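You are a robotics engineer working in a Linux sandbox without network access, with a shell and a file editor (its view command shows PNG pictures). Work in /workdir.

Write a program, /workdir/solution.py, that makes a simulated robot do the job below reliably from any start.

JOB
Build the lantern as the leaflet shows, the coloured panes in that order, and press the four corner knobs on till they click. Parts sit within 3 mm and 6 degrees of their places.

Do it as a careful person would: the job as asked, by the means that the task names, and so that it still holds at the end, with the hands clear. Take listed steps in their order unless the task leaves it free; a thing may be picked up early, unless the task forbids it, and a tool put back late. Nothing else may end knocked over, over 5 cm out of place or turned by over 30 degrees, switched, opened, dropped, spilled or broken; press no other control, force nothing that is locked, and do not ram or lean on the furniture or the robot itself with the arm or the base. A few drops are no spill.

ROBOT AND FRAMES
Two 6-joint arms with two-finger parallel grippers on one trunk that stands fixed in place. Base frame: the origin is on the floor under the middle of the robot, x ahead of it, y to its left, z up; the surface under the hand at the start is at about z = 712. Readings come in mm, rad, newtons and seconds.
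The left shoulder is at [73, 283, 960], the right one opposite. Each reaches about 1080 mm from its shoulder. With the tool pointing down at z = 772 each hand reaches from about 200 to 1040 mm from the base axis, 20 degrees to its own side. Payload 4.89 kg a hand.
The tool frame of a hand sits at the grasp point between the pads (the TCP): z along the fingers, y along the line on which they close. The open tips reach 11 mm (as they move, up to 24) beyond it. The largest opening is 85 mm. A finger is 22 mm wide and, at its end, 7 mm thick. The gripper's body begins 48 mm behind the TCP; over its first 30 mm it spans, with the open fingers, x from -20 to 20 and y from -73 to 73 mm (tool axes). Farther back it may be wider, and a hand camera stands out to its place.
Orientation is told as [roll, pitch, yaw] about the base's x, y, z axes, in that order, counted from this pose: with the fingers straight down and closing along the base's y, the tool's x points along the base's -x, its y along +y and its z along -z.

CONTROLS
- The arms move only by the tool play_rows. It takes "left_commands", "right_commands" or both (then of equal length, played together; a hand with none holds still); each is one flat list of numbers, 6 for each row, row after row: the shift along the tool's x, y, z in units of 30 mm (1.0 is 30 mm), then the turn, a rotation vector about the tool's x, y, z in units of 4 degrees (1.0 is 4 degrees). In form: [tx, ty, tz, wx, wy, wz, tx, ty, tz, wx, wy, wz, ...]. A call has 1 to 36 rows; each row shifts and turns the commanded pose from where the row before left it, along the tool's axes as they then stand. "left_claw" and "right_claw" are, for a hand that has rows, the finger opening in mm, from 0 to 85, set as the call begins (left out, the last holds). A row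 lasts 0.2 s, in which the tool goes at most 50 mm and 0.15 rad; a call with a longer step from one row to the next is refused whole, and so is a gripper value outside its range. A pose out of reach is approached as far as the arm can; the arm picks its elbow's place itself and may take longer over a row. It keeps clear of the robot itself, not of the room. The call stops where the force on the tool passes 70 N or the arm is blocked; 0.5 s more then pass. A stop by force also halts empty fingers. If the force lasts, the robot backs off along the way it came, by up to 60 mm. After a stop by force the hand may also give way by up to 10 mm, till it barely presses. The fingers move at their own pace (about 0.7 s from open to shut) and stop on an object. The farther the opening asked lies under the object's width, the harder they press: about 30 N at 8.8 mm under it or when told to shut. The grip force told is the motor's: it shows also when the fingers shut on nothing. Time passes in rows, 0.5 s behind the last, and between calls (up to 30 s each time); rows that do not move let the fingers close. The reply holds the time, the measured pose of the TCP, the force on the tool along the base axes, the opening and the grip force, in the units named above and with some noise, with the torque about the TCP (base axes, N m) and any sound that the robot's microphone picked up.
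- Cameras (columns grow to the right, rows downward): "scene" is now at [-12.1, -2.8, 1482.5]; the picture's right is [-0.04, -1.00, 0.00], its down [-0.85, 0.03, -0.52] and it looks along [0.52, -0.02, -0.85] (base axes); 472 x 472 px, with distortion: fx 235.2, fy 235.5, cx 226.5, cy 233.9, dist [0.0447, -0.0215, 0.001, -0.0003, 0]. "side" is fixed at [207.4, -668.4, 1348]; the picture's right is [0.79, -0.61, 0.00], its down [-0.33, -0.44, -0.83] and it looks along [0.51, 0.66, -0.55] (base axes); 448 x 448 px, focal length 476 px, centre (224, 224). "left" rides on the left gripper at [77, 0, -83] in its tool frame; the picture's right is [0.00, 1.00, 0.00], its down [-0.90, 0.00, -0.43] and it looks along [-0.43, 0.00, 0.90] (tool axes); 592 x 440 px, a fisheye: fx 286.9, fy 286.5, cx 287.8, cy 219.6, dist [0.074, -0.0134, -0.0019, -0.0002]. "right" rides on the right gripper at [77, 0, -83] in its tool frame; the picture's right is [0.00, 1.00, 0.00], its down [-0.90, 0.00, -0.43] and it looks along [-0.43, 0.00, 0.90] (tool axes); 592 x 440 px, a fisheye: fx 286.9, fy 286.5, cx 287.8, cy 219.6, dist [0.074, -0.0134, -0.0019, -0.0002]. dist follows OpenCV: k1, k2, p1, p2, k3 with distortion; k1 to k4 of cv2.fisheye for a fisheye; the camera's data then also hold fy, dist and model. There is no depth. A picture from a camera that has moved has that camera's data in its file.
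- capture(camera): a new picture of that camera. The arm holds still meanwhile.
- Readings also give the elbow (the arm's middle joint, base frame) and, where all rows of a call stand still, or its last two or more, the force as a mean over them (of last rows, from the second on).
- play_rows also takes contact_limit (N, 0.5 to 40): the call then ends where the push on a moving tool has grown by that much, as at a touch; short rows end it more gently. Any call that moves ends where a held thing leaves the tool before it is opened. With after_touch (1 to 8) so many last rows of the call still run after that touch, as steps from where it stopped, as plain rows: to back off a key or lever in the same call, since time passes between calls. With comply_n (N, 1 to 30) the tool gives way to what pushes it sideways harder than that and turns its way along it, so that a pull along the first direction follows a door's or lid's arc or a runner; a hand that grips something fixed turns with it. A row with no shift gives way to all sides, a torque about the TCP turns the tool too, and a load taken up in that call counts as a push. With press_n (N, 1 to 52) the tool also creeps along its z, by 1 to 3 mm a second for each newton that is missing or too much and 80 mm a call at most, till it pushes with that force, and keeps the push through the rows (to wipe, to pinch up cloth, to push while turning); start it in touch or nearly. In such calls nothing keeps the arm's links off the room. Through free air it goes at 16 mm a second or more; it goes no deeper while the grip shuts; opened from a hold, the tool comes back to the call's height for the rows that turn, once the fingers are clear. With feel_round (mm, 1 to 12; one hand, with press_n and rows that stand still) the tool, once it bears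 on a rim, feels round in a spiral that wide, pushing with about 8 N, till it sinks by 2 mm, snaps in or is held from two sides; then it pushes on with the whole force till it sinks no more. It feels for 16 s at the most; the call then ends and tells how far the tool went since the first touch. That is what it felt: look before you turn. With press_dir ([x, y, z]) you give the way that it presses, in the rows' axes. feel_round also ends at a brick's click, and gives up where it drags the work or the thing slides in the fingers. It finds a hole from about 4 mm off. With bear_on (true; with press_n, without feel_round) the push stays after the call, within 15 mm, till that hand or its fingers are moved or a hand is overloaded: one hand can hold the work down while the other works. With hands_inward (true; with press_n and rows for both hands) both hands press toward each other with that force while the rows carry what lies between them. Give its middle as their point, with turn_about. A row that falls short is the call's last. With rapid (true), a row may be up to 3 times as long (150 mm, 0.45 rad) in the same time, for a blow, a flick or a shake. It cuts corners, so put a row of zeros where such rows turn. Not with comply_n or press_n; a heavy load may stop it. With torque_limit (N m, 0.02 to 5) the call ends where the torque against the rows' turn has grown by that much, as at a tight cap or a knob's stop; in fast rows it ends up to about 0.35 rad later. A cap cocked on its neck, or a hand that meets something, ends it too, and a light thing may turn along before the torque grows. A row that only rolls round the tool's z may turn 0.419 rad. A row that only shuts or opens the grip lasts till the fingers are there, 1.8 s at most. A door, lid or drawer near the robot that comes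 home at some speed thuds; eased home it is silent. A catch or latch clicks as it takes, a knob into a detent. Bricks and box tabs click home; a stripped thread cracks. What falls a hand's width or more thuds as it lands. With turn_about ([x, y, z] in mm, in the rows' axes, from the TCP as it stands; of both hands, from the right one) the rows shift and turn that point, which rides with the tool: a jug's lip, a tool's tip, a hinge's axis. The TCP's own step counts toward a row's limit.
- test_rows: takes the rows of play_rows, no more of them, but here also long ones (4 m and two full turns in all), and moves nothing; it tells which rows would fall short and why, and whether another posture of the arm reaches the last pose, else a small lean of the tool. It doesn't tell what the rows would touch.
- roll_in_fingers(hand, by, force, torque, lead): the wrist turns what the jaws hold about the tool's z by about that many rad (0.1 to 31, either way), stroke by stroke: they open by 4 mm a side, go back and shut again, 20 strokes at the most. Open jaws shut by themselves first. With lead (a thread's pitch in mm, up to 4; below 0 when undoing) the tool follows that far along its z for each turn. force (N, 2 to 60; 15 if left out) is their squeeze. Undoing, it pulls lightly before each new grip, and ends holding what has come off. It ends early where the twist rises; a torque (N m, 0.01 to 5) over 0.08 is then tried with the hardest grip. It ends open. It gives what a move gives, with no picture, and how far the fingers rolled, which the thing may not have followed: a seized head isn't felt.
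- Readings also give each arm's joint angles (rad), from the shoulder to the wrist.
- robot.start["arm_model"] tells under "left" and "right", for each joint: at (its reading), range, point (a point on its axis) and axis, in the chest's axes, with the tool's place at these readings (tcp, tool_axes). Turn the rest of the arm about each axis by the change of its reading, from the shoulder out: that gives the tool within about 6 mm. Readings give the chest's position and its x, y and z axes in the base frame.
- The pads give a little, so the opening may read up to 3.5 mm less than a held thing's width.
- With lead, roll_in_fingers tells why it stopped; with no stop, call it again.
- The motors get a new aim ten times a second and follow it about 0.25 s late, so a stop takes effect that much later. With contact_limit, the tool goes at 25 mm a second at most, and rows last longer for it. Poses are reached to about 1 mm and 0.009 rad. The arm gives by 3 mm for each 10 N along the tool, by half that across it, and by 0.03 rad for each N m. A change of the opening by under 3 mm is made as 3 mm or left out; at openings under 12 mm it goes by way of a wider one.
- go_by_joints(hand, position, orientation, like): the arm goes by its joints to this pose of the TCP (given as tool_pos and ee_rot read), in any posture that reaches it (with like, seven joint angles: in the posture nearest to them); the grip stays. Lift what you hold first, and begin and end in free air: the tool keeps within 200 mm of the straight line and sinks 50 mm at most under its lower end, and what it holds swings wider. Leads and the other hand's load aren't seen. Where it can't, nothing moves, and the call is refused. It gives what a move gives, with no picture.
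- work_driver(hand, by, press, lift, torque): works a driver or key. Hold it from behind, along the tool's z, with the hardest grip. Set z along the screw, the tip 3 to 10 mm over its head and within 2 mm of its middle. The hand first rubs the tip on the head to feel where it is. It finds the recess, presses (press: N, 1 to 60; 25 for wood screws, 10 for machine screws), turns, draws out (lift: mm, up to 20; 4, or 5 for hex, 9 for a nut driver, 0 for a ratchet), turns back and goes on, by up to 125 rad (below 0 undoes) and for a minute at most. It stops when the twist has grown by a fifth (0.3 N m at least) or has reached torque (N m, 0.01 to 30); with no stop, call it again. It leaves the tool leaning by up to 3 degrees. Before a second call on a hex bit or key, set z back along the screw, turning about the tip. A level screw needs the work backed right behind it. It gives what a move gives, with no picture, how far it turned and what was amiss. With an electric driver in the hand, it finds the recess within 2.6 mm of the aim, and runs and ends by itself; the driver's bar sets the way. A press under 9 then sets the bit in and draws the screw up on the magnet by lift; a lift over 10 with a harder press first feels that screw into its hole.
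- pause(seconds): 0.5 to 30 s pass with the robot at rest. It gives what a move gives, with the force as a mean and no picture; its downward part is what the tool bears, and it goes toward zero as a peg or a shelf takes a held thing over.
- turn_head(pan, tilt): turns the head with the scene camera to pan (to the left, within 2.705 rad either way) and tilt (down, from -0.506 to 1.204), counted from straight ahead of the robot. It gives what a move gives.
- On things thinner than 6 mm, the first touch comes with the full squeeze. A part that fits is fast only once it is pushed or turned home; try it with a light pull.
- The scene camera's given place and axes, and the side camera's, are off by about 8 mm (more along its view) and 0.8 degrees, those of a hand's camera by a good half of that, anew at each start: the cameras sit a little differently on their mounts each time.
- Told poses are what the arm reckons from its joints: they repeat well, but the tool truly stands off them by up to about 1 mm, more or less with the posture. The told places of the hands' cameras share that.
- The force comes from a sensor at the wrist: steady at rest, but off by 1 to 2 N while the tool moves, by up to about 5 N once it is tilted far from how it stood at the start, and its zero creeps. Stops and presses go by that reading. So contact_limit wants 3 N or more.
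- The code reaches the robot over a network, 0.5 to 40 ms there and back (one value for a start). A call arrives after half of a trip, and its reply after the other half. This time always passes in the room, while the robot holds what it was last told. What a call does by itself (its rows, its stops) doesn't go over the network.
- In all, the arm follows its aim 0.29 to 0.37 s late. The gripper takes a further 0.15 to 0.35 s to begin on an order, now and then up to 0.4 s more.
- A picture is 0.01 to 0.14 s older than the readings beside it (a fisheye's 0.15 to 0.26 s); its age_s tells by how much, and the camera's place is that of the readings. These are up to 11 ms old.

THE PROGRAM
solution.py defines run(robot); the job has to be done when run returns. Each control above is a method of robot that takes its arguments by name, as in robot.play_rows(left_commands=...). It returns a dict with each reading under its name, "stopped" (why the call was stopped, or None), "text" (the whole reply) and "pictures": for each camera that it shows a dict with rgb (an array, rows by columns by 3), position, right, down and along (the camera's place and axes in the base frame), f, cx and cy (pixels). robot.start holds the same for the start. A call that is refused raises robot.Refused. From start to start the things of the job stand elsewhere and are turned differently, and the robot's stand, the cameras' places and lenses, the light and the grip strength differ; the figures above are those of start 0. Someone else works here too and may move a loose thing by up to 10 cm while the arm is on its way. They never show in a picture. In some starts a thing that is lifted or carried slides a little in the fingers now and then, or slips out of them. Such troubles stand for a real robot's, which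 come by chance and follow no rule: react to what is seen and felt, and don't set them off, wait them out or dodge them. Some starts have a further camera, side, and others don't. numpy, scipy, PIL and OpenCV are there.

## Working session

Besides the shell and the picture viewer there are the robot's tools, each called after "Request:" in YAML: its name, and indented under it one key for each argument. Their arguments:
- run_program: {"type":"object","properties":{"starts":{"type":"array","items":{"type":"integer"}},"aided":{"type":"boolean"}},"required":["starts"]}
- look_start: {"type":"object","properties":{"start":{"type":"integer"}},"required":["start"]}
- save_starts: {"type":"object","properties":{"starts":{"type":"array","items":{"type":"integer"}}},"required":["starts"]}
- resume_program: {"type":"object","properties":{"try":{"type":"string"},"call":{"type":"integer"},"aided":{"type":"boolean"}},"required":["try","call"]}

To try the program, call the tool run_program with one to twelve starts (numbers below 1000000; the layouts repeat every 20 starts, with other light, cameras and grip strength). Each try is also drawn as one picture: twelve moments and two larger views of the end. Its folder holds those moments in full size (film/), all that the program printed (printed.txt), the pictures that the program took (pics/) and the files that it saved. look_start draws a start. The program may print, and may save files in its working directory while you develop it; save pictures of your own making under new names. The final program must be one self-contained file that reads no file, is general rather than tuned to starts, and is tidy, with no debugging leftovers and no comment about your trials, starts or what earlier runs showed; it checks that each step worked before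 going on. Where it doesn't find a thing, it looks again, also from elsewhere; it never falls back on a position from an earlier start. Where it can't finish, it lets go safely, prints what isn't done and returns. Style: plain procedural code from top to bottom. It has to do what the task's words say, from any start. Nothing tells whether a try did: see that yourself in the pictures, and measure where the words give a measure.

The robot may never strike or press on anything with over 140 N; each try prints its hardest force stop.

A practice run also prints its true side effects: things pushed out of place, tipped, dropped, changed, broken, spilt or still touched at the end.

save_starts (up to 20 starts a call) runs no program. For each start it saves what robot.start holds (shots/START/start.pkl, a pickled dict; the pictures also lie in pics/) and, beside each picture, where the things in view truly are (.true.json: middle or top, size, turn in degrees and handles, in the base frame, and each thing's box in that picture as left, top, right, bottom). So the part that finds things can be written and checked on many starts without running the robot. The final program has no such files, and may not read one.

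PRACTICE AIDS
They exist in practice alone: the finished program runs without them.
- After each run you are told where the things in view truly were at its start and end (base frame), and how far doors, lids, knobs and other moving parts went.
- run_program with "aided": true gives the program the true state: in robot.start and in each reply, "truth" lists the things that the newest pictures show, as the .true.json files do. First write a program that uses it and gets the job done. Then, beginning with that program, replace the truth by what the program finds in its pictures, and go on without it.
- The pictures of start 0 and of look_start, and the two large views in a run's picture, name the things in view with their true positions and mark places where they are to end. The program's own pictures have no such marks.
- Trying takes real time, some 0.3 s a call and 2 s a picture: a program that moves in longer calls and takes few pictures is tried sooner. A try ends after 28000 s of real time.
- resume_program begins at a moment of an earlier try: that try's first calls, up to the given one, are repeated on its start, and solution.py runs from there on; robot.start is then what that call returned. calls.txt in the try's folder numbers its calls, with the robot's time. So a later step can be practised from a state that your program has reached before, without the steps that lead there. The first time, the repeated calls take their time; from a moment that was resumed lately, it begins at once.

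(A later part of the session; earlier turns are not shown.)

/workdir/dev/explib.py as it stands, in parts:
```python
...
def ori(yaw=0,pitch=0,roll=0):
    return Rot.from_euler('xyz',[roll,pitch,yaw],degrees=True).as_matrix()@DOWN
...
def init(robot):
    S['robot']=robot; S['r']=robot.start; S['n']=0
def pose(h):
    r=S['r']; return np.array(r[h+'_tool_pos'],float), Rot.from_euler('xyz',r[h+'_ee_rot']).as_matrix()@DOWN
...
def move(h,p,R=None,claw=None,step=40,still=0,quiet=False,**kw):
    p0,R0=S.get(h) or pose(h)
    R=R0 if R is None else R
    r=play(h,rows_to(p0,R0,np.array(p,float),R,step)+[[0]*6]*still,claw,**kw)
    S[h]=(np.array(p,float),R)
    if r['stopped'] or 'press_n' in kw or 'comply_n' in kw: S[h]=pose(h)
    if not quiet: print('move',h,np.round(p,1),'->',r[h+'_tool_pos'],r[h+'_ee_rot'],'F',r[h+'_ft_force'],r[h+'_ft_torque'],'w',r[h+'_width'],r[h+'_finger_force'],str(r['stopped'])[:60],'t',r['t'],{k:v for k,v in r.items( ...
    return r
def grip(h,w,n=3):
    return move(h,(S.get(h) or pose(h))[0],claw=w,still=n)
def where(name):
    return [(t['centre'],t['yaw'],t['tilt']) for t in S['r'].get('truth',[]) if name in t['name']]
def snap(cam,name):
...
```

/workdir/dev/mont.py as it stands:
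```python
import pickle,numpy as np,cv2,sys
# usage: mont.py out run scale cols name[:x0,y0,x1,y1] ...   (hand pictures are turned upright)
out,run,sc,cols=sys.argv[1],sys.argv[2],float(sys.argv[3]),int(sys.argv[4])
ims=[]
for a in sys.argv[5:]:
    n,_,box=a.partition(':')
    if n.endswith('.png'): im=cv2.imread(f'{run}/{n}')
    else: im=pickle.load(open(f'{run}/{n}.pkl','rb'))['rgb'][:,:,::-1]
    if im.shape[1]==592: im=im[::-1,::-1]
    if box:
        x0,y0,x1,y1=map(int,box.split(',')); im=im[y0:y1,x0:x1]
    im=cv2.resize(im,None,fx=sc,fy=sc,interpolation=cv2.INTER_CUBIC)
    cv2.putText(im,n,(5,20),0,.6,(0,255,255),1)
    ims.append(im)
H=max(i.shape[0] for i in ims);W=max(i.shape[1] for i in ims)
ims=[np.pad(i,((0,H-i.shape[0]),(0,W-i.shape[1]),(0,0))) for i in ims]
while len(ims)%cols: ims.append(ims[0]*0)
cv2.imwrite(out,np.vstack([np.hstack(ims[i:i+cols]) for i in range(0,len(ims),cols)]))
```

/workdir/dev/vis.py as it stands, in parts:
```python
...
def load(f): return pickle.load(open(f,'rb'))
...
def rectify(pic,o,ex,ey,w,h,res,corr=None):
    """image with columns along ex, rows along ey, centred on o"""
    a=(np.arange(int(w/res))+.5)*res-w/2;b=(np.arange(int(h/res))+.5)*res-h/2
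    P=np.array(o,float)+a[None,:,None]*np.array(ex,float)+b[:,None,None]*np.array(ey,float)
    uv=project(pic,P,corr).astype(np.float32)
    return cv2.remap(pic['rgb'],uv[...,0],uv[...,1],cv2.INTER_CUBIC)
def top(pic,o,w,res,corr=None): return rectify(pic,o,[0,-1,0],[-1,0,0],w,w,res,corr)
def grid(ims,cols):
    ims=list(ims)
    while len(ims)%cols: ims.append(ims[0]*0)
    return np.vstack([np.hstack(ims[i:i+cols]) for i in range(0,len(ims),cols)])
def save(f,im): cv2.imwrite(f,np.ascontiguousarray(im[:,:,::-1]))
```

Request:
run_program:
  starts: [0]
  aided: true

```text
start 0: the program ran to its end; ended at 145 s after 67 calls; force stops 0; side effects: lantern post3 is still touched; picture: runs/006_start0/film.png
truly, at the start (base frame, mm): grooved lantern post middle [775.0, 280.0, 778.0], turned -90.0 degrees; grooved lantern post middle [775.0, 210.0, 778.0], turned -90.0 degrees; grooved lantern post middle [700.0, 280.0, 778.0], turned 0.0 degrees; grooved lantern post middle [700.0, 210.0, 778.0], turned 0.0 degrees; red resin pane middle [779.0, -355.0, 763.0], turned -90.0 degrees; yellow resin pane middle [709.0, -220.0, 763.0], turned -90.0 degrees; green resin pane middle [779.0, -220.0, 763.0], turned -90.0 degrees; blue resin pane middle [709.0, -355.0, 763.0], turned -90.0 degrees; battery tea light middle [519.0, -17.0, 735.0], turned -168.0 degrees; lantern top frame middle [590.0, -220.0, 730.0], turned -90.0 degrees; copper lantern roof middle [627.0, -359.0, 744.0], turned -115.0 degrees; corner knob middle [707.0, 165.0, 728.0], turned 160.0 degrees; corner knob middle [570.0, 167.0, 728.0], turned -77.0 degrees; corner knob middle [817.0, 213.0, 722.0], turned -170.0 degrees; corner knob middle [565.0, 264.0, 728.0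], turned -115.0 degrees; lantern base middle [705.0, -50.0, 726.0], turned -90.0 degrees
truly, at the end (base frame, mm): grooved lantern post middle [775.0, 280.0, 778.0], turned -90.0 degrees; grooved lantern post middle [775.0, 210.0, 778.0], turned -90.0 degrees; grooved lantern post middle [700.0, 280.0, 778.0], turned 0.0 degrees; grooved lantern post middle [744.0, -3.0, 788.0], turned 12.0 degrees; red resin pane middle [778.0, -355.0, 763.0], turned -90.0 degrees; yellow resin pane middle [708.0, -220.0, 763.0], turned -90.0 degrees; green resin pane middle [778.0, -220.0, 763.0], turned -90.0 degrees; blue resin pane middle [708.0, -355.0, 763.0], turned -90.0 degrees; battery tea light middle [519.0, -17.0, 735.0], turned -168.0 degrees; lantern top frame middle [590.0, -220.0, 730.0], turned -90.0 degrees; copper lantern roof middle [627.0, -359.0, 744.0], turned -115.0 degrees; corner knob middle [707.0, 165.0, 728.0], turned 160.0 degrees; corner knob middle [570.0, 167.0, 728.0], turned -77.0 degrees; corner knob middle [817.0, 213.0, 722.0], turned -170.0 degrees; corner knob middle [565.0, 264.0, 728.0], turned -115.0 degrees; lantern base middle [705.0, -49.0, 726.0], turned -89.0 degrees
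  t 55.4 
move left [752  -1 813] -> [752.4, -0.7, 824.1] [0.002, -0.005, 0.002] F [0.9, 1.0, 0.9] [-0.12, -0.15, 0.02] w 18.0 29.9 stopped in row 9 (left hand): the force on the tool changed  t 60.2 
move left [752   0 813] -> [752.6, -0.1, 824.1] [0.002, -0.004, 0.0] F [-0.2, 0.6, 1.0] [-0.1, -0.19, 0.03] w 18.0 30.0 stopped in row 9 (left hand): the force on the tool changed  t 64.8 
move left [752  -3 813] -> [752.3, -2.6, 823.9] [0.002, -0.004, 0.002] F [1.0, 0.6, 0.8] [-0.09, -0.06, 0.02] w 18.0 29.8 stopped in row 9 (left hand): the force on the tool changed  t 69.4 
move left [752  -4 813] -> [752.1, -4.1, 823.6] [0.002, -0.003, 0.002] F [0.2, 0.4, 0.5] [-0.01, -0.1, 0.02] w 18.0 29.5 stopped in row 9 (left hand): the force on the tool changed  t 74.1 
move left [752  -5 813] -> [752.1, -4.8, 823.3] [0.002, -0.003, 0.002] F [0.6, 0.2, 1.5] [-0.02, -0.14, 0.02] w 18.0 30.0 stopped in row 9 (left hand): the force on the tool changed  t 78.8 
move left [754  -4 813] -> [754.6, -3.8, 822.8] [0.002, -0.003, 0.002] F [0.0, 0.4, 0.7] [0.02, -0.08, 0.03] w 18.0 29.7 stopped in row 9 (left hand): the force on the tool changed  t 83.6 
move left [754  -2 826] -> [752.9, 1.3, 820.7] [-0.003, -0.005, 0.068] F [0.8, 0.4, 8.9] [-0.16, -0.02, 0.03] w 18.0 29.8 None t 104.2 {'left_mean force': [0.46, -0.04, 7.79], 'right_mean force': [-0.19, 0.08, -0.03], 'the left tool went since the first touch': [-1.0, 3.1, -2.1]}
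head pan, tilt: [-0.037, 1.019]
[([775.0, 280.0, 778.0], -90.0, 0), ([775.0, 210.0, 778.0], -90.0, 0), ([700.0, 280.0, 778.0], 0.0, 0), ([751.0, 1.0, 792.0], 4.0, 16)]
move left [752   0 826] -> [750.5, 2.1, 817.6] [-0.004, -0.003, 0.143] F [0.0, -0.7, 8.6] [-0.07, 0.04, 0.03] w 18.0 29.3 None t 124.6 {'left_mean force': [0.9, -0.18, 8.13], 'right_mean force': [-0.22, 0.15, -0.08], 'the left tool went since the first touch': [-1.5, 2.0, -3.1]}
head pan, tilt: [-0.037, 1.019]
[([775.0, 280.0, 778.0], -90.0, 0), ([775.0, 210.0, 778.0], -90.0, 0), ([700.0, 280.0, 778.0], 0.0, 0), ([748.0, 1.0, 791.0], 8.0, 22)]
move left [750  -5 826] -> [747.5, -1.4, 812.9] [-0.005, 0.004, 0.207] F [-0.2, -0.7, 6.2] [-0.2, -0.04, 0.06] w 18.0 29.8 None t 145.4 {'left_mean force': [1.33, 0.29, 7.85], 'right_mean force': [-0.19, 0.12, -0.09], 'the left tool went since the first touch': [-2.7, 2.4, -4.3]}
head pan, tilt: [-0.037, 1.019]
[([775.0, 280.0, 778.0], -90.0, 0), ([775.0, 210.0, 778.0], -90.0, 0), ([700.0, 280.0, 778.0], 0.0, 0), ([744.0, -3.0, 788.0], 12.0, 29)]
```

```bash
cd /workdir; cut -c1-130 runs/006_start0/printed.txt | head -9; python3 dev/mont.py view/c.png runs/006_start0 3 3 a0:200,100,400,400 a1:200,100,400,400 a2:200,100,400,400 a3:200,20,400,320 a4:200,20,400,320
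```

```text
move left [700. 210. 810.] -> [699.7, 210.2, 810.0] [0.002, -0.002, 0.001] F [-0.4, 0.1, 1.0] [0.01, -0.08, 0.02] w 18.0 29.6 None
move left [752  -2 813] -> [751.7, -1.9, 813.9] [0.0, -0.002, 0.001] F [-0.7, -0.2, 2.4] [-0.05, -0.06, 0.02] w 18.0 29.8 None t 3
move left [753  -2 813] -> [752.8, -2.2, 822.8] [0.002, -0.002, 0.0] F [-0.4, 0.2, 0.9] [-0.02, -0.06, 0.02] w 18.0 30.1 stopped i
move left [754  -2 813] -> [753.8, -1.7, 814.1] [0.002, 0.0, 0.0] F [-1.2, 0.6, 3.0] [-0.03, -0.08, 0.01] w 18.0 30.1 None t 41.0 
move left [755  -2 813] -> [754.7, -1.6, 814.2] [0.002, -0.002, 0.001] F [-1.2, 0.8, 4.0] [-0.04, -0.03, 0.04] w 18.0 29.6 None t 
move left [751  -2 813] -> [751.4, -1.6, 824.5] [0.002, -0.003, 0.002] F [0.9, 0.3, 1.4] [-0.02, -0.12, 0.02] w 18.0 29.5 stopped 
move left [750  -2 813] -> [750.7, -2.0, 824.3] [0.0, -0.005, 0.002] F [0.6, 0.5, 0.9] [-0.11, -0.2, 0.03] w 18.0 30.1 stopped in 
move left [752  -1 813] -> [752.4, -0.7, 824.1] [0.002, -0.005, 0.002] F [0.9, 1.0, 0.9] [-0.12, -0.15, 0.02] w 18.0 29.9 stopped 
move left [752   0 813] -> [752.6, -0.1, 824.1] [0.002, -0.004, 0.0] F [-0.2, 0.6, 1.0] [-0.1, -0.19, 0.03] w 18.0 30.0 stopped in
```

View /workdir/view/c.png

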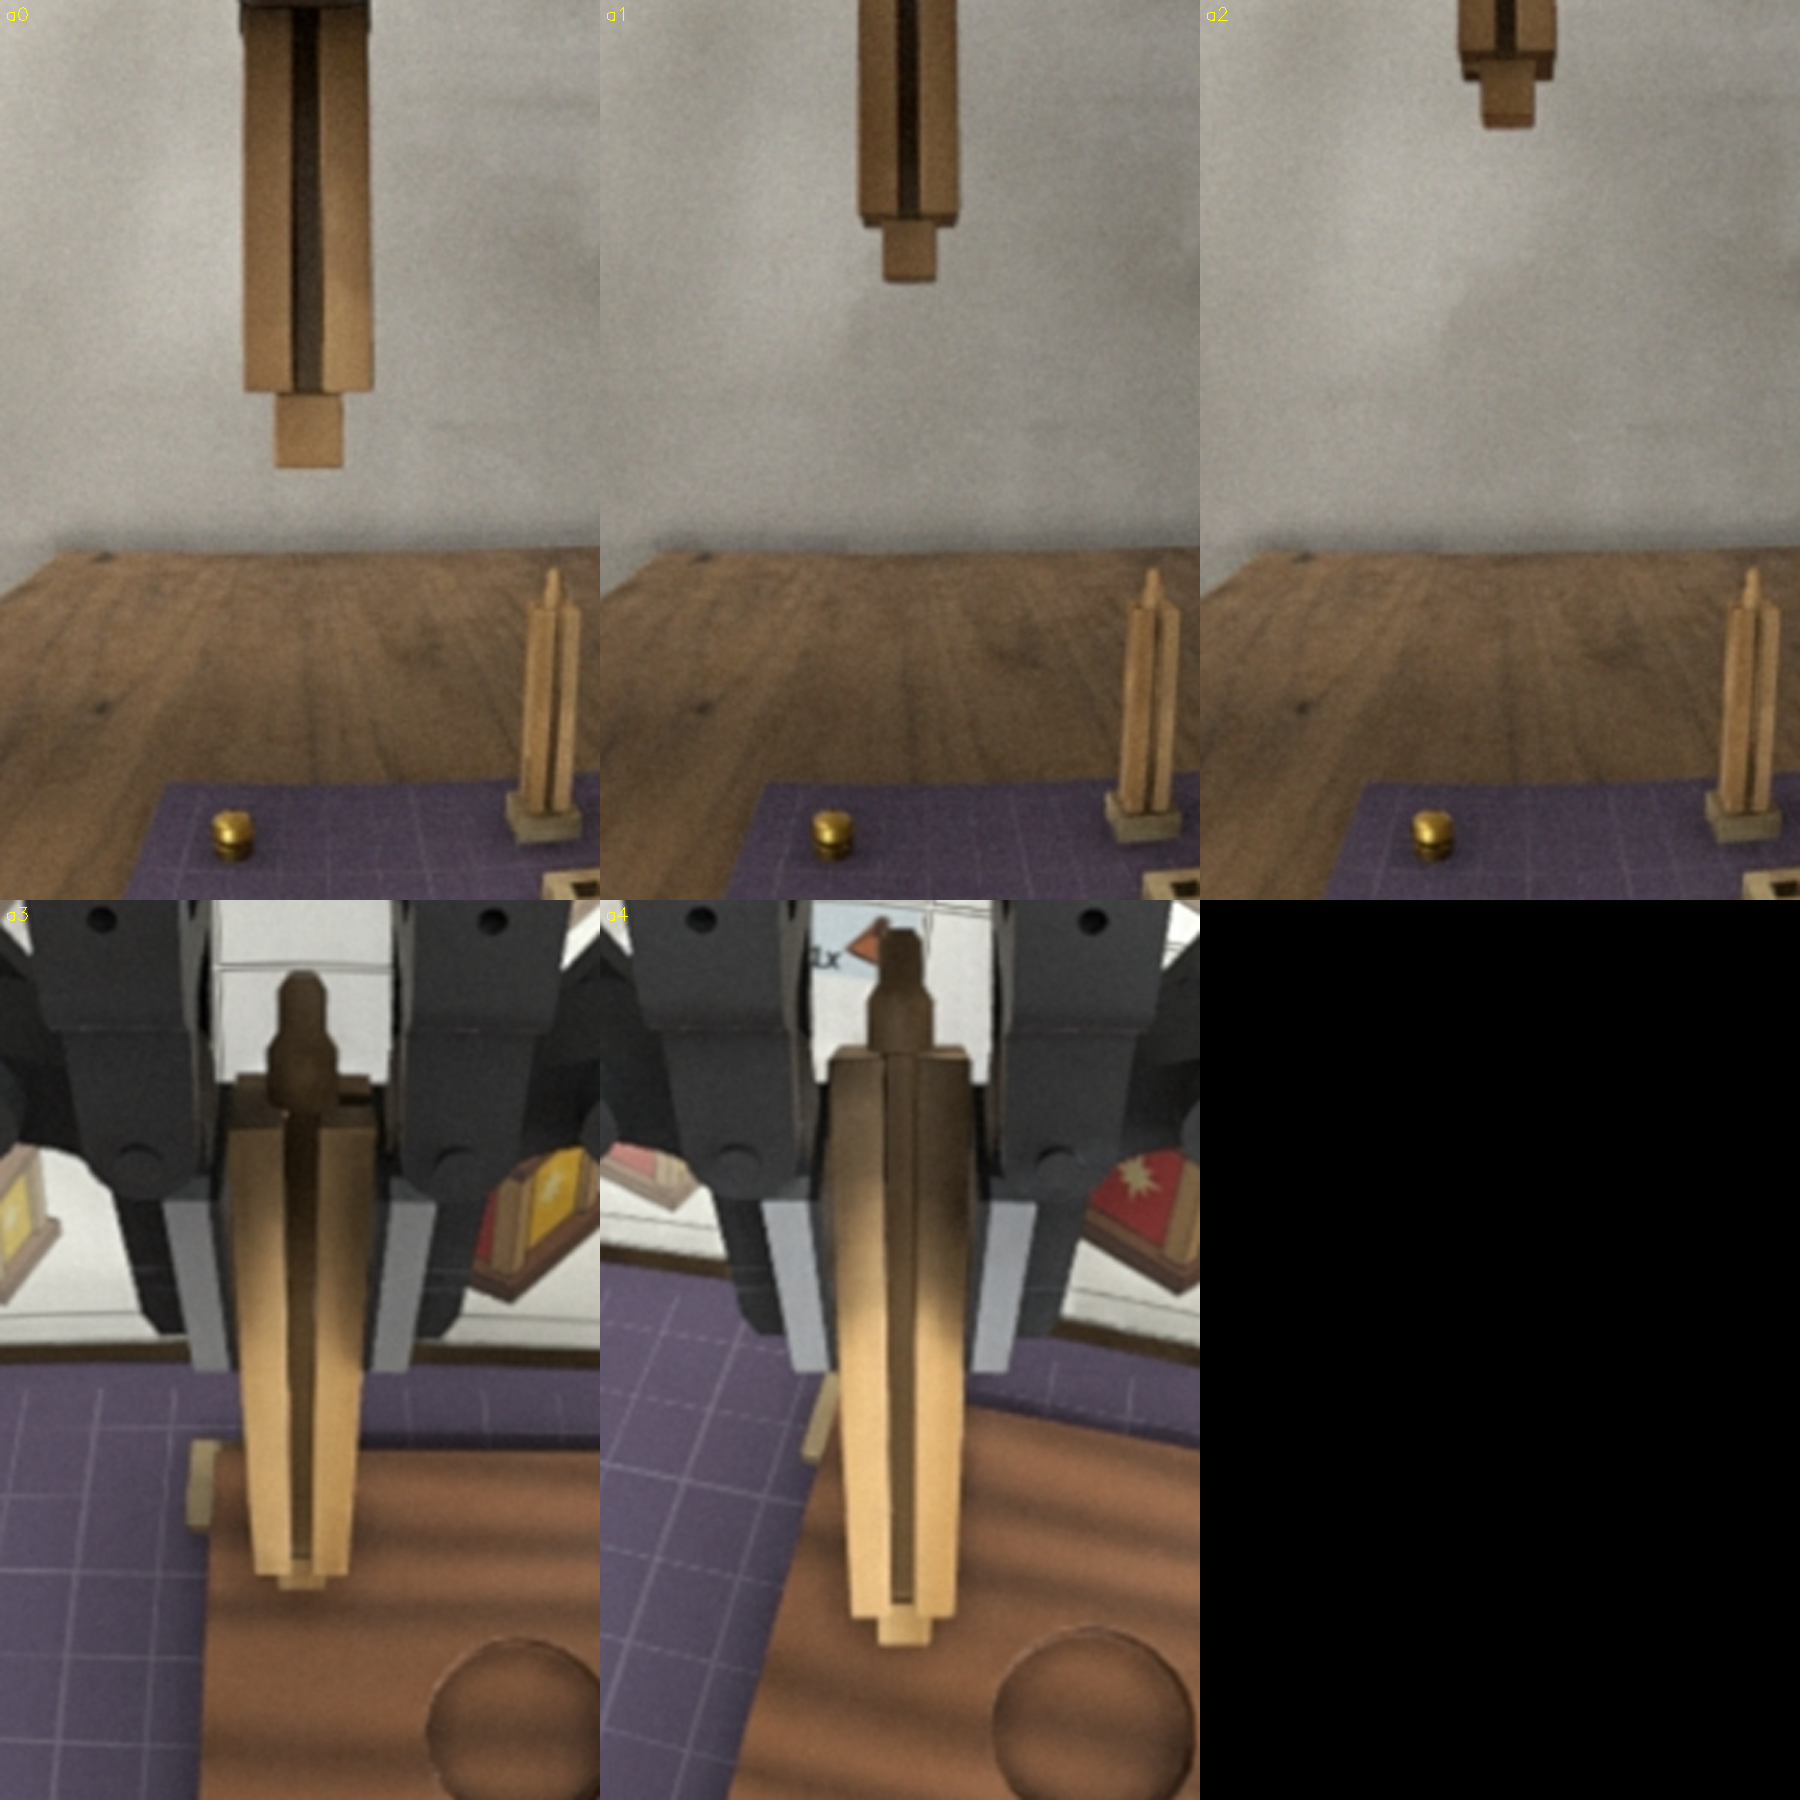

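```bash
cd /workdir
cd dev; cat > t3.py <<'E'
from vis import *
cr=np.load('corr0_right.npy');cl=np.load('corr0_left.npy')
def ticks(im,res,w,h,step=5):
    im=im.copy()
    for k in range(-40,41):
        x=int(round((w/2+k*step)/res));y=int(round((h/2+k*step)/res));L=14 if k%2==0 else 7;c=(255,255,0) if k else (255,0,0)
        cv2.line(im,(x,0),(x,L),c,1);cv2.line(im,(0,y),(L,y),c,1);cv2.line(im,(x,im.shape[0]),(x,im.shape[0]-L),c,1);cv2.line(im,(im.shape[1],y),(im.shape[1]-L,y),c,1)
    return im
def side(f,o,ex,corr,w=60,h=60,res=.1,ey=[0,0,-1]):
    return ticks(rectify(load(f),o,ex,ey,w,h,res,corr),res,w,h)
if __name__=='__main__':
  ims=[side('../runs/006_start0/a0.pkl',[600,51,920],[1,0,0],cr),
     side('../runs/003_start0/p2.pkl',[700,210,820],[0,-1,0],cl),
     side('../runs/003_start0/p2.pkl',[691,210,820],[0,-1,0],cl),
     side('../runs/003_start0/k1.pkl',[570,167,728],[0,-1,0],cl,ey=[-np.sin(.55),0,-np.cos(.55)]),
     side('../runs/003_start0/p2.pkl',[691,210,729],[0,-1,0],cl),
     ticks(top(load('../runs/003_start0/p1.pkl'),[700,210,820],60,.1,cl),.1,60,60)]
  save('../view/a.png',grid(ims,3))
E
python3 t3.py
```

```text
(no output)
```

View /workdir/view/a.png

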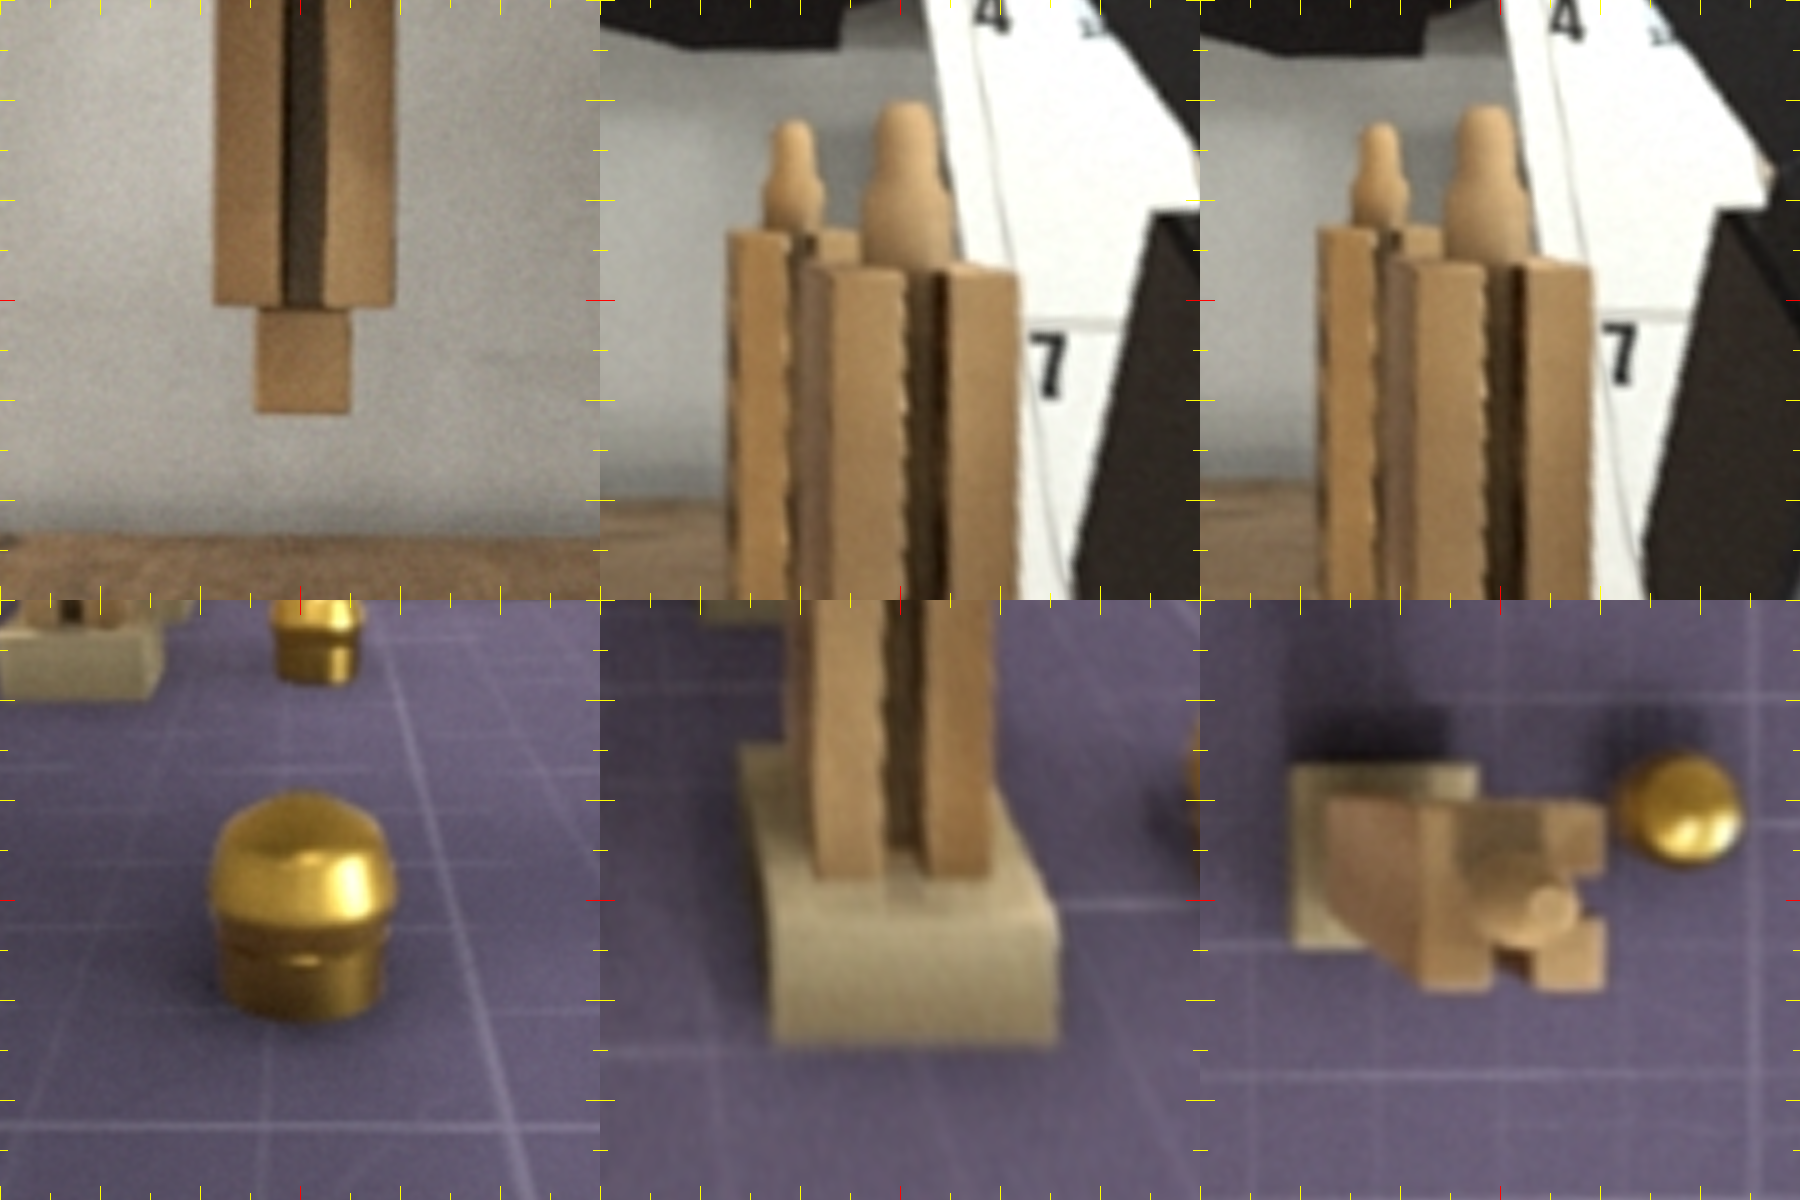

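```bash
cd /workdir
cat > dev/exp6.py <<'E'
def show(h,o,name,drop):
    s=1 if h=='left' else -1
    move(h,[pose(h)[0][0],pose(h)[0][1],960],quiet=True,still=2); snap(h,name+'_own')
    move(o,[560,-s*250,1000],ori(s*90,-65),quiet=True)
    move(h,[560,s*(40+drop[1]),1000+drop[0]],ori(0,0),quiet=True)
    move(o,[560,-s*0,955],ori(s*90,-65),still=2,quiet=True); snap(o,name+'_a')
    move(h,[560,s*(60+drop[1]),1070+drop[0]],quiet=True)
    move(o,[560,s*20,1000],ori(s*90,-89),still=2,quiet=True); snap(o,name+'_b')
    print(name,where(name))
    move(o,[560,-s*250,1000],ori(s*90,-65),quiet=True)
def trial(h,o,name,p,R,w,drop):
    move(h,[p[0],p[1],960],R,claw=w,quiet=True)
    move(h,[p[0],p[1],p[2]+30],quiet=True)
    move(h,p,step=5,still=1,contact_limit=8); snap(h,name+'_pre')
    grip(h,0); snap(h,name+'_grip')
    move(h,[p[0],p[1],p[2]+30],step=10)
    show(h,o,name,drop)
    move(h,[p[0],p[1],960],R,quiet=True)
    move(h,[p[0],p[1],p[2]+20],quiet=True)
    move(h,p,step=5,contact_limit=5)
    grip(h,w)
    move(h,[p[0],p[1],960],quiet=True)
    move(h,[560,250 if h=='left' else -250,1000],quiet=True)
def run(robot):
    init(robot)
    trial('left','right','knob',[570,167,745],ori(0,0),40,(40,0))
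    trial('left','right','light',[519,-17,748],ori(0,0),60,(40,0))
    trial('right','left','roof',[627,-359,772],ori(0,0),40,(60,20))
    trial('right','left','frame',[590,-263,749],ori(0,0),55,(40,110))
    trial('right','left','yellow',[709,-220,805],ori(90,0),25,(70,40))
E
cat dev/explib.py dev/exp6.py > solution.py
```

```text
(no output)
```

Request:
run_program:
  starts: [0]
  aided: true

```text
start 0: the program ran to its end; ended at 172 s after 115 calls; force stops 0; side effects: none; picture: runs/007_start0/film.png
truly, at the start (base frame, mm): grooved lantern post middle [775.0, 280.0, 778.0], turned -90.0 degrees; grooved lantern post middle [775.0, 210.0, 778.0], turned -90.0 degrees; grooved lantern post middle [700.0, 280.0, 778.0], turned 0.0 degrees; grooved lantern post middle [700.0, 210.0, 778.0], turned 0.0 degrees; red resin pane middle [779.0, -355.0, 763.0], turned -90.0 degrees; yellow resin pane middle [709.0, -220.0, 763.0], turned -90.0 degrees; green resin pane middle [779.0, -220.0, 763.0], turned -90.0 degrees; blue resin pane middle [709.0, -355.0, 763.0], turned -90.0 degrees; battery tea light middle [519.0, -17.0, 735.0], turned -168.0 degrees; lantern top frame middle [590.0, -220.0, 730.0], turned -90.0 degrees; copper lantern roof middle [627.0, -359.0, 744.0], turned -115.0 degrees; corner knob middle [707.0, 165.0, 728.0], turned 160.0 degrees; corner knob middle [570.0, 167.0, 728.0], turned -77.0 degrees; corner knob middle [817.0, 213.0, 722.0], turned -170.0 degrees; corner knob middle [565.0, 264.0, 728.0], turned -115.0 degrees; lantern base middle [705.0, -50.0, 726.0], turned -90.0 degrees
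truly, at the end (base frame, mm): grooved lantern post middle [775.0, 280.0, 778.0], turned -90.0 degrees; grooved lantern post middle [775.0, 210.0, 778.0], turned -90.0 degrees; grooved lantern post middle [700.0, 280.0, 778.0], turned 0.0 degrees; grooved lantern post middle [700.0, 210.0, 778.0], turned 0.0 degrees; red resin pane middle [779.0, -355.0, 763.0], turned -90.0 degrees; yellow resin pane middle [708.0, -221.0, 763.0], turned -90.0 degrees; green resin pane middle [779.0, -220.0, 763.0], turned -90.0 degrees; blue resin pane middle [709.0, -355.0, 763.0], turned -90.0 degrees; battery tea light middle [519.0, -17.0, 735.0], turned -168.0 degrees; lantern top frame middle [590.0, -218.0, 730.0], turned -90.0 degrees; copper lantern roof middle [625.0, -359.0, 744.0], turned -124.0 degrees; corner knob middle [707.0, 165.0, 728.0], turned 160.0 degrees; corner knob middle [571.0, 166.0, 728.0], turned -77.0 degrees; corner knob middle [817.0, 213.0, 722.0], turned -170.0 degrees; corner knob middle [565.0, 264.0, 728.0], turned -115.0 degrees; lantern project board middle [665.0, -50.0, 724.0], turned -90.0 degrees
truly, parts that move: middle desk unit top drawer slides from 0 (shut) to 313 (open) mm: 0 at the start, 0 to 0 on the way, 0 at the end
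626.4, -359.1, 801.9] [0.0, -0.002, 0.002] F [-0.1, -0.3, -0.7] [0.02, 0.0, -0.03] w 19.5 29.8 None t 78.0 
roof [([558.0, -80.0, 1088.0], -124.0, 0)]
move right [ 627 -359  772] -> [625.9, -359.4, 786.3] [0.0, -0.003, 0.002] F [0.5, -0.4, 0.2] [0.02, 0.04, 0.0] w 19.5 30.4 stopped in row 3 (right hand): the force on the tool changed t 100.1 
move right [ 625.9 -359.4  786.3] -> [625.8, -359.3, 786.2] [0.0, -0.003, 0.002] F [0.3, -0.1, 0.7] [0.03, 0.06, 0.0] w 40.5 0.0 None t 102.0 {'left_mean force': [0.37, 0.05, 0.72], 'right_mean force': [0.42, -0.21, 0.61]}
move right [ 590 -263  749] -> [590.1, -262.4, 749.0] [-0.002, 0.004, 0.002] F [0.3, -0.2, 0.0] [0.02, 0.05, 0.01] w 55.5 0.1 None t 110.8 
move right [ 590. -263.  749.] -> [590.2, -262.4, 749.0] [-0.002, 0.004, 0.002] F [0.4, -0.8, 0.8] [0.03, 0.04, -0.01] w 32.1 30.1 None t 112.9 {'left_mean force': [0.77, -0.03, 0.73], 'right_mean force': [0.15, -0.51, 0.3]}
move right [ 590 -263  779] -> [589.8, -262.6, 779.2] [-0.002, 0.006, 0.002] F [0.3, -0.5, -1.5] [0.03, 0.07, -0.02] w 32.1 29.9 None t 114.2 
frame [([561.0, -125.0, 1087.0], -90.0, 1)]
move right [ 590 -263  749] -> [590.8, -261.7, 753.4] [0.002, 0.004, 0.002] F [0.3, -0.6, 0.0] [0.05, 0.0, 0.0] w 32.1 30.1 stopped in row 4 (right hand): the force on the tool changed t 132.0 
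move right [ 590.8 -261.7  753.4] -> [590.7, -261.8, 753.4] [0.003, 0.004, 0.002] F [0.2, -0.3, 0.6] [0.04, 0.05, 0.0] w 55.2 0.0 None t 133.9 {'left_mean force': [0.0, 0.4, 0.75], 'right_mean force': [0.39, -0.41, 0.24]}
move right [ 709 -220  805] -> [708.5, -220.0, 805.0] [0.003, 0.002, 1.56] F [0.0, -0.2, 0.4] [0.04, 0.04, -0.01] w 25.2 0.0 None t 143.8 
move right [ 709. -220.  805.] -> [709.0, -220.0, 805.0] [-0.002, 0.001, 1.571] F [2.5, -0.6, -0.1] [0.07, -0.12, 0.02] w 2.7 24.5 None t 145.7 {'left_mean force': [0.25, 0.15, 0.15], 'right_mean force': [1.71, -0.33, 0.0]}
move right [ 709 -220  835] -> [708.1, -219.7, 834.7] [0.003, 0.002, 1.569] F [0.2, -0.2, -0.8] [0.03, 0.08, -0.01] w 2.7 24.8 None t 147.0 
yellow [([559.0, -99.0, 1098.0], 180.0, 0)]
move right [ 709 -220  805] -> [708.3, -220.1, 822.2] [-0.005, 0.0, 1.565] F [0.5, 0.3, -0.1] [-0.01, 0.04, 0.02] w 2.7 24.4 stopped in row 3 (right hand): the force on the tool changed t 167.4 
move right [ 708.3 -220.1  822.2] -> [708.3, -220.1, 822.3] [-0.003, 0.0, 1.565] F [0.4, 0.3, 0.0] [-0.02, 0.1, 0.0] w 24.9 0.2 None t 169.3 {'left_mean force': [0.6, 0.03, 0.26], 'right_mean force': [0.45, 0.13, -0.28]}
```

```bash
cd /workdir; cut -c1-190 runs/007_start0/printed.txt | head -17; python3 dev/mont.py view/c.png runs/007_start0 0.8 4 knob_pre knob_own knob_a knob_b light_pre light_own light_a light_b roof_pre roof_own roof_a roof_b frame_pre frame_own frame_a frame_b yellow_pre yellow_own yellow_a yellow_b
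```

```text
move left [570 167 745] -> [569.2, 166.6, 745.1] [0.0, 0.0, 0.0] F [-0.2, 0.4, 0.9] [-0.07, -0.03, 0.01] w 39.9 0.0 None t 5.7 
move left [570. 167. 745.] -> [569.1, 166.5, 745.1] [0.0, 0.0, 0.0] F [-0.4, 0.2, 1.1] [-0.05, -0.06, 0.01] w 18.3 29.7 None t 7.7 {'left_mean force': [-0.27, 0.28, 0.96], 'right_mean force'
move left [570 167 775] -> [569.3, 167.3, 774.8] [0.0, 0.0, 0.0] F [-0.1, 0.9, -0.1] [-0.12, -0.01, 0.01] w 18.3 29.9 None t 9.0 
knob [([707.0, 165.0, 728.0], 160.0, 0), ([560.0, 60.0, 1093.0], -77.0, 5), ([817.0, 213.0, 722.0], -170.0, 0), ([565.0, 264.0, 728.0], -115.0, 0)]
move left [570 167 745] -> [569.9, 167.2, 745.3] [0.0, 0.0, 0.002] F [-0.4, 0.2, 1.3] [0.01, -0.04, 0.02] w 18.3 30.1 None t 29.4 
move left [570. 167. 745.] -> [569.9, 167.2, 745.3] [0.0, 0.0, 0.0] F [-0.5, 0.0, 0.7] [0.03, -0.06, 0.02] w 39.9 0.0 None t 31.5 {'left_mean force': [-0.37, 0.12, 0.72], 'right_mean force':
move left [519 -17 748] -> [518.8, -16.5, 747.8] [0.0, 0.0, 0.002] F [-0.7, -0.1, 0.7] [0.01, -0.09, 0.03] w 60.0 0.0 None t 40.8 
move left [519. -17. 748.] -> [518.7, -16.4, 747.9] [-0.002, 0.0, 0.002] F [-0.7, 0.5, 0.3] [-0.06, -0.09, 0.03] w 36.9 29.4 None t 42.7 {'left_mean force': [-0.78, 0.2, 0.51], 'right_mean f
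move left [519 -17 778] -> [518.5, -16.5, 777.2] [-0.002, 0.0, 0.002] F [0.3, 0.5, 0.1] [-0.06, 0.05, 0.01] w 36.9 28.9 None t 44.0 
light [([560.0, 61.0, 1097.0], -168.0, 21)]
move left [519 -17 748] -> [518.9, -16.5, 747.9] [-0.002, 0.0, 0.002] F [-0.7, 0.6, 1.3] [-0.05, -0.01, 0.01] w 36.9 29.6 None t 61.4 
move left [519. -17. 748.] -> [518.9, -16.5, 747.9] [-0.002, 0.0, 0.002] F [-0.3, 0.2, 0.4] [-0.02, -0.04, 0.02] w 60.9 0.1 None t 63.3 {'left_mean force': [-0.34, 0.41, 0.54], 'right_mean f
move right [ 627 -359  772] -> [626.9, -358.9, 772.1] [0.0, -0.002, 0.002] F [0.4, -0.4, 0.3] [0.06, 0.07, -0.01] w 40.5 0.1 None t 74.6 
move right [ 627. -359.  772.] -> [626.9, -359.0, 772.2] [0.0, -0.002, 0.002] F [0.5, -0.7, 0.6] [0.13, 0.09, 0.0] w 19.5 29.7 None t 76.7 {'left_mean force': [-0.05, -0.06, 0.09], 'right_me
move right [ 627 -359  802] -> [626.4, -359.1, 801.9] [0.0, -0.002, 0.002] F [-0.1, -0.3, -0.7] [0.02, 0.0, -0.03] w 19.5 29.8 None t 78.0 
roof [([558.0, -80.0, 1088.0], -124.0, 0)]
move right [ 627 -359  772] -> [625.9, -359.4, 786.3] [0.0, -0.003, 0.002] F [0.5, -0.4, 0.2] [0.02, 0.04, 0.0] w 19.5 30.4 stopped in row 3 (right hand): the force on the tool changed t 100
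```

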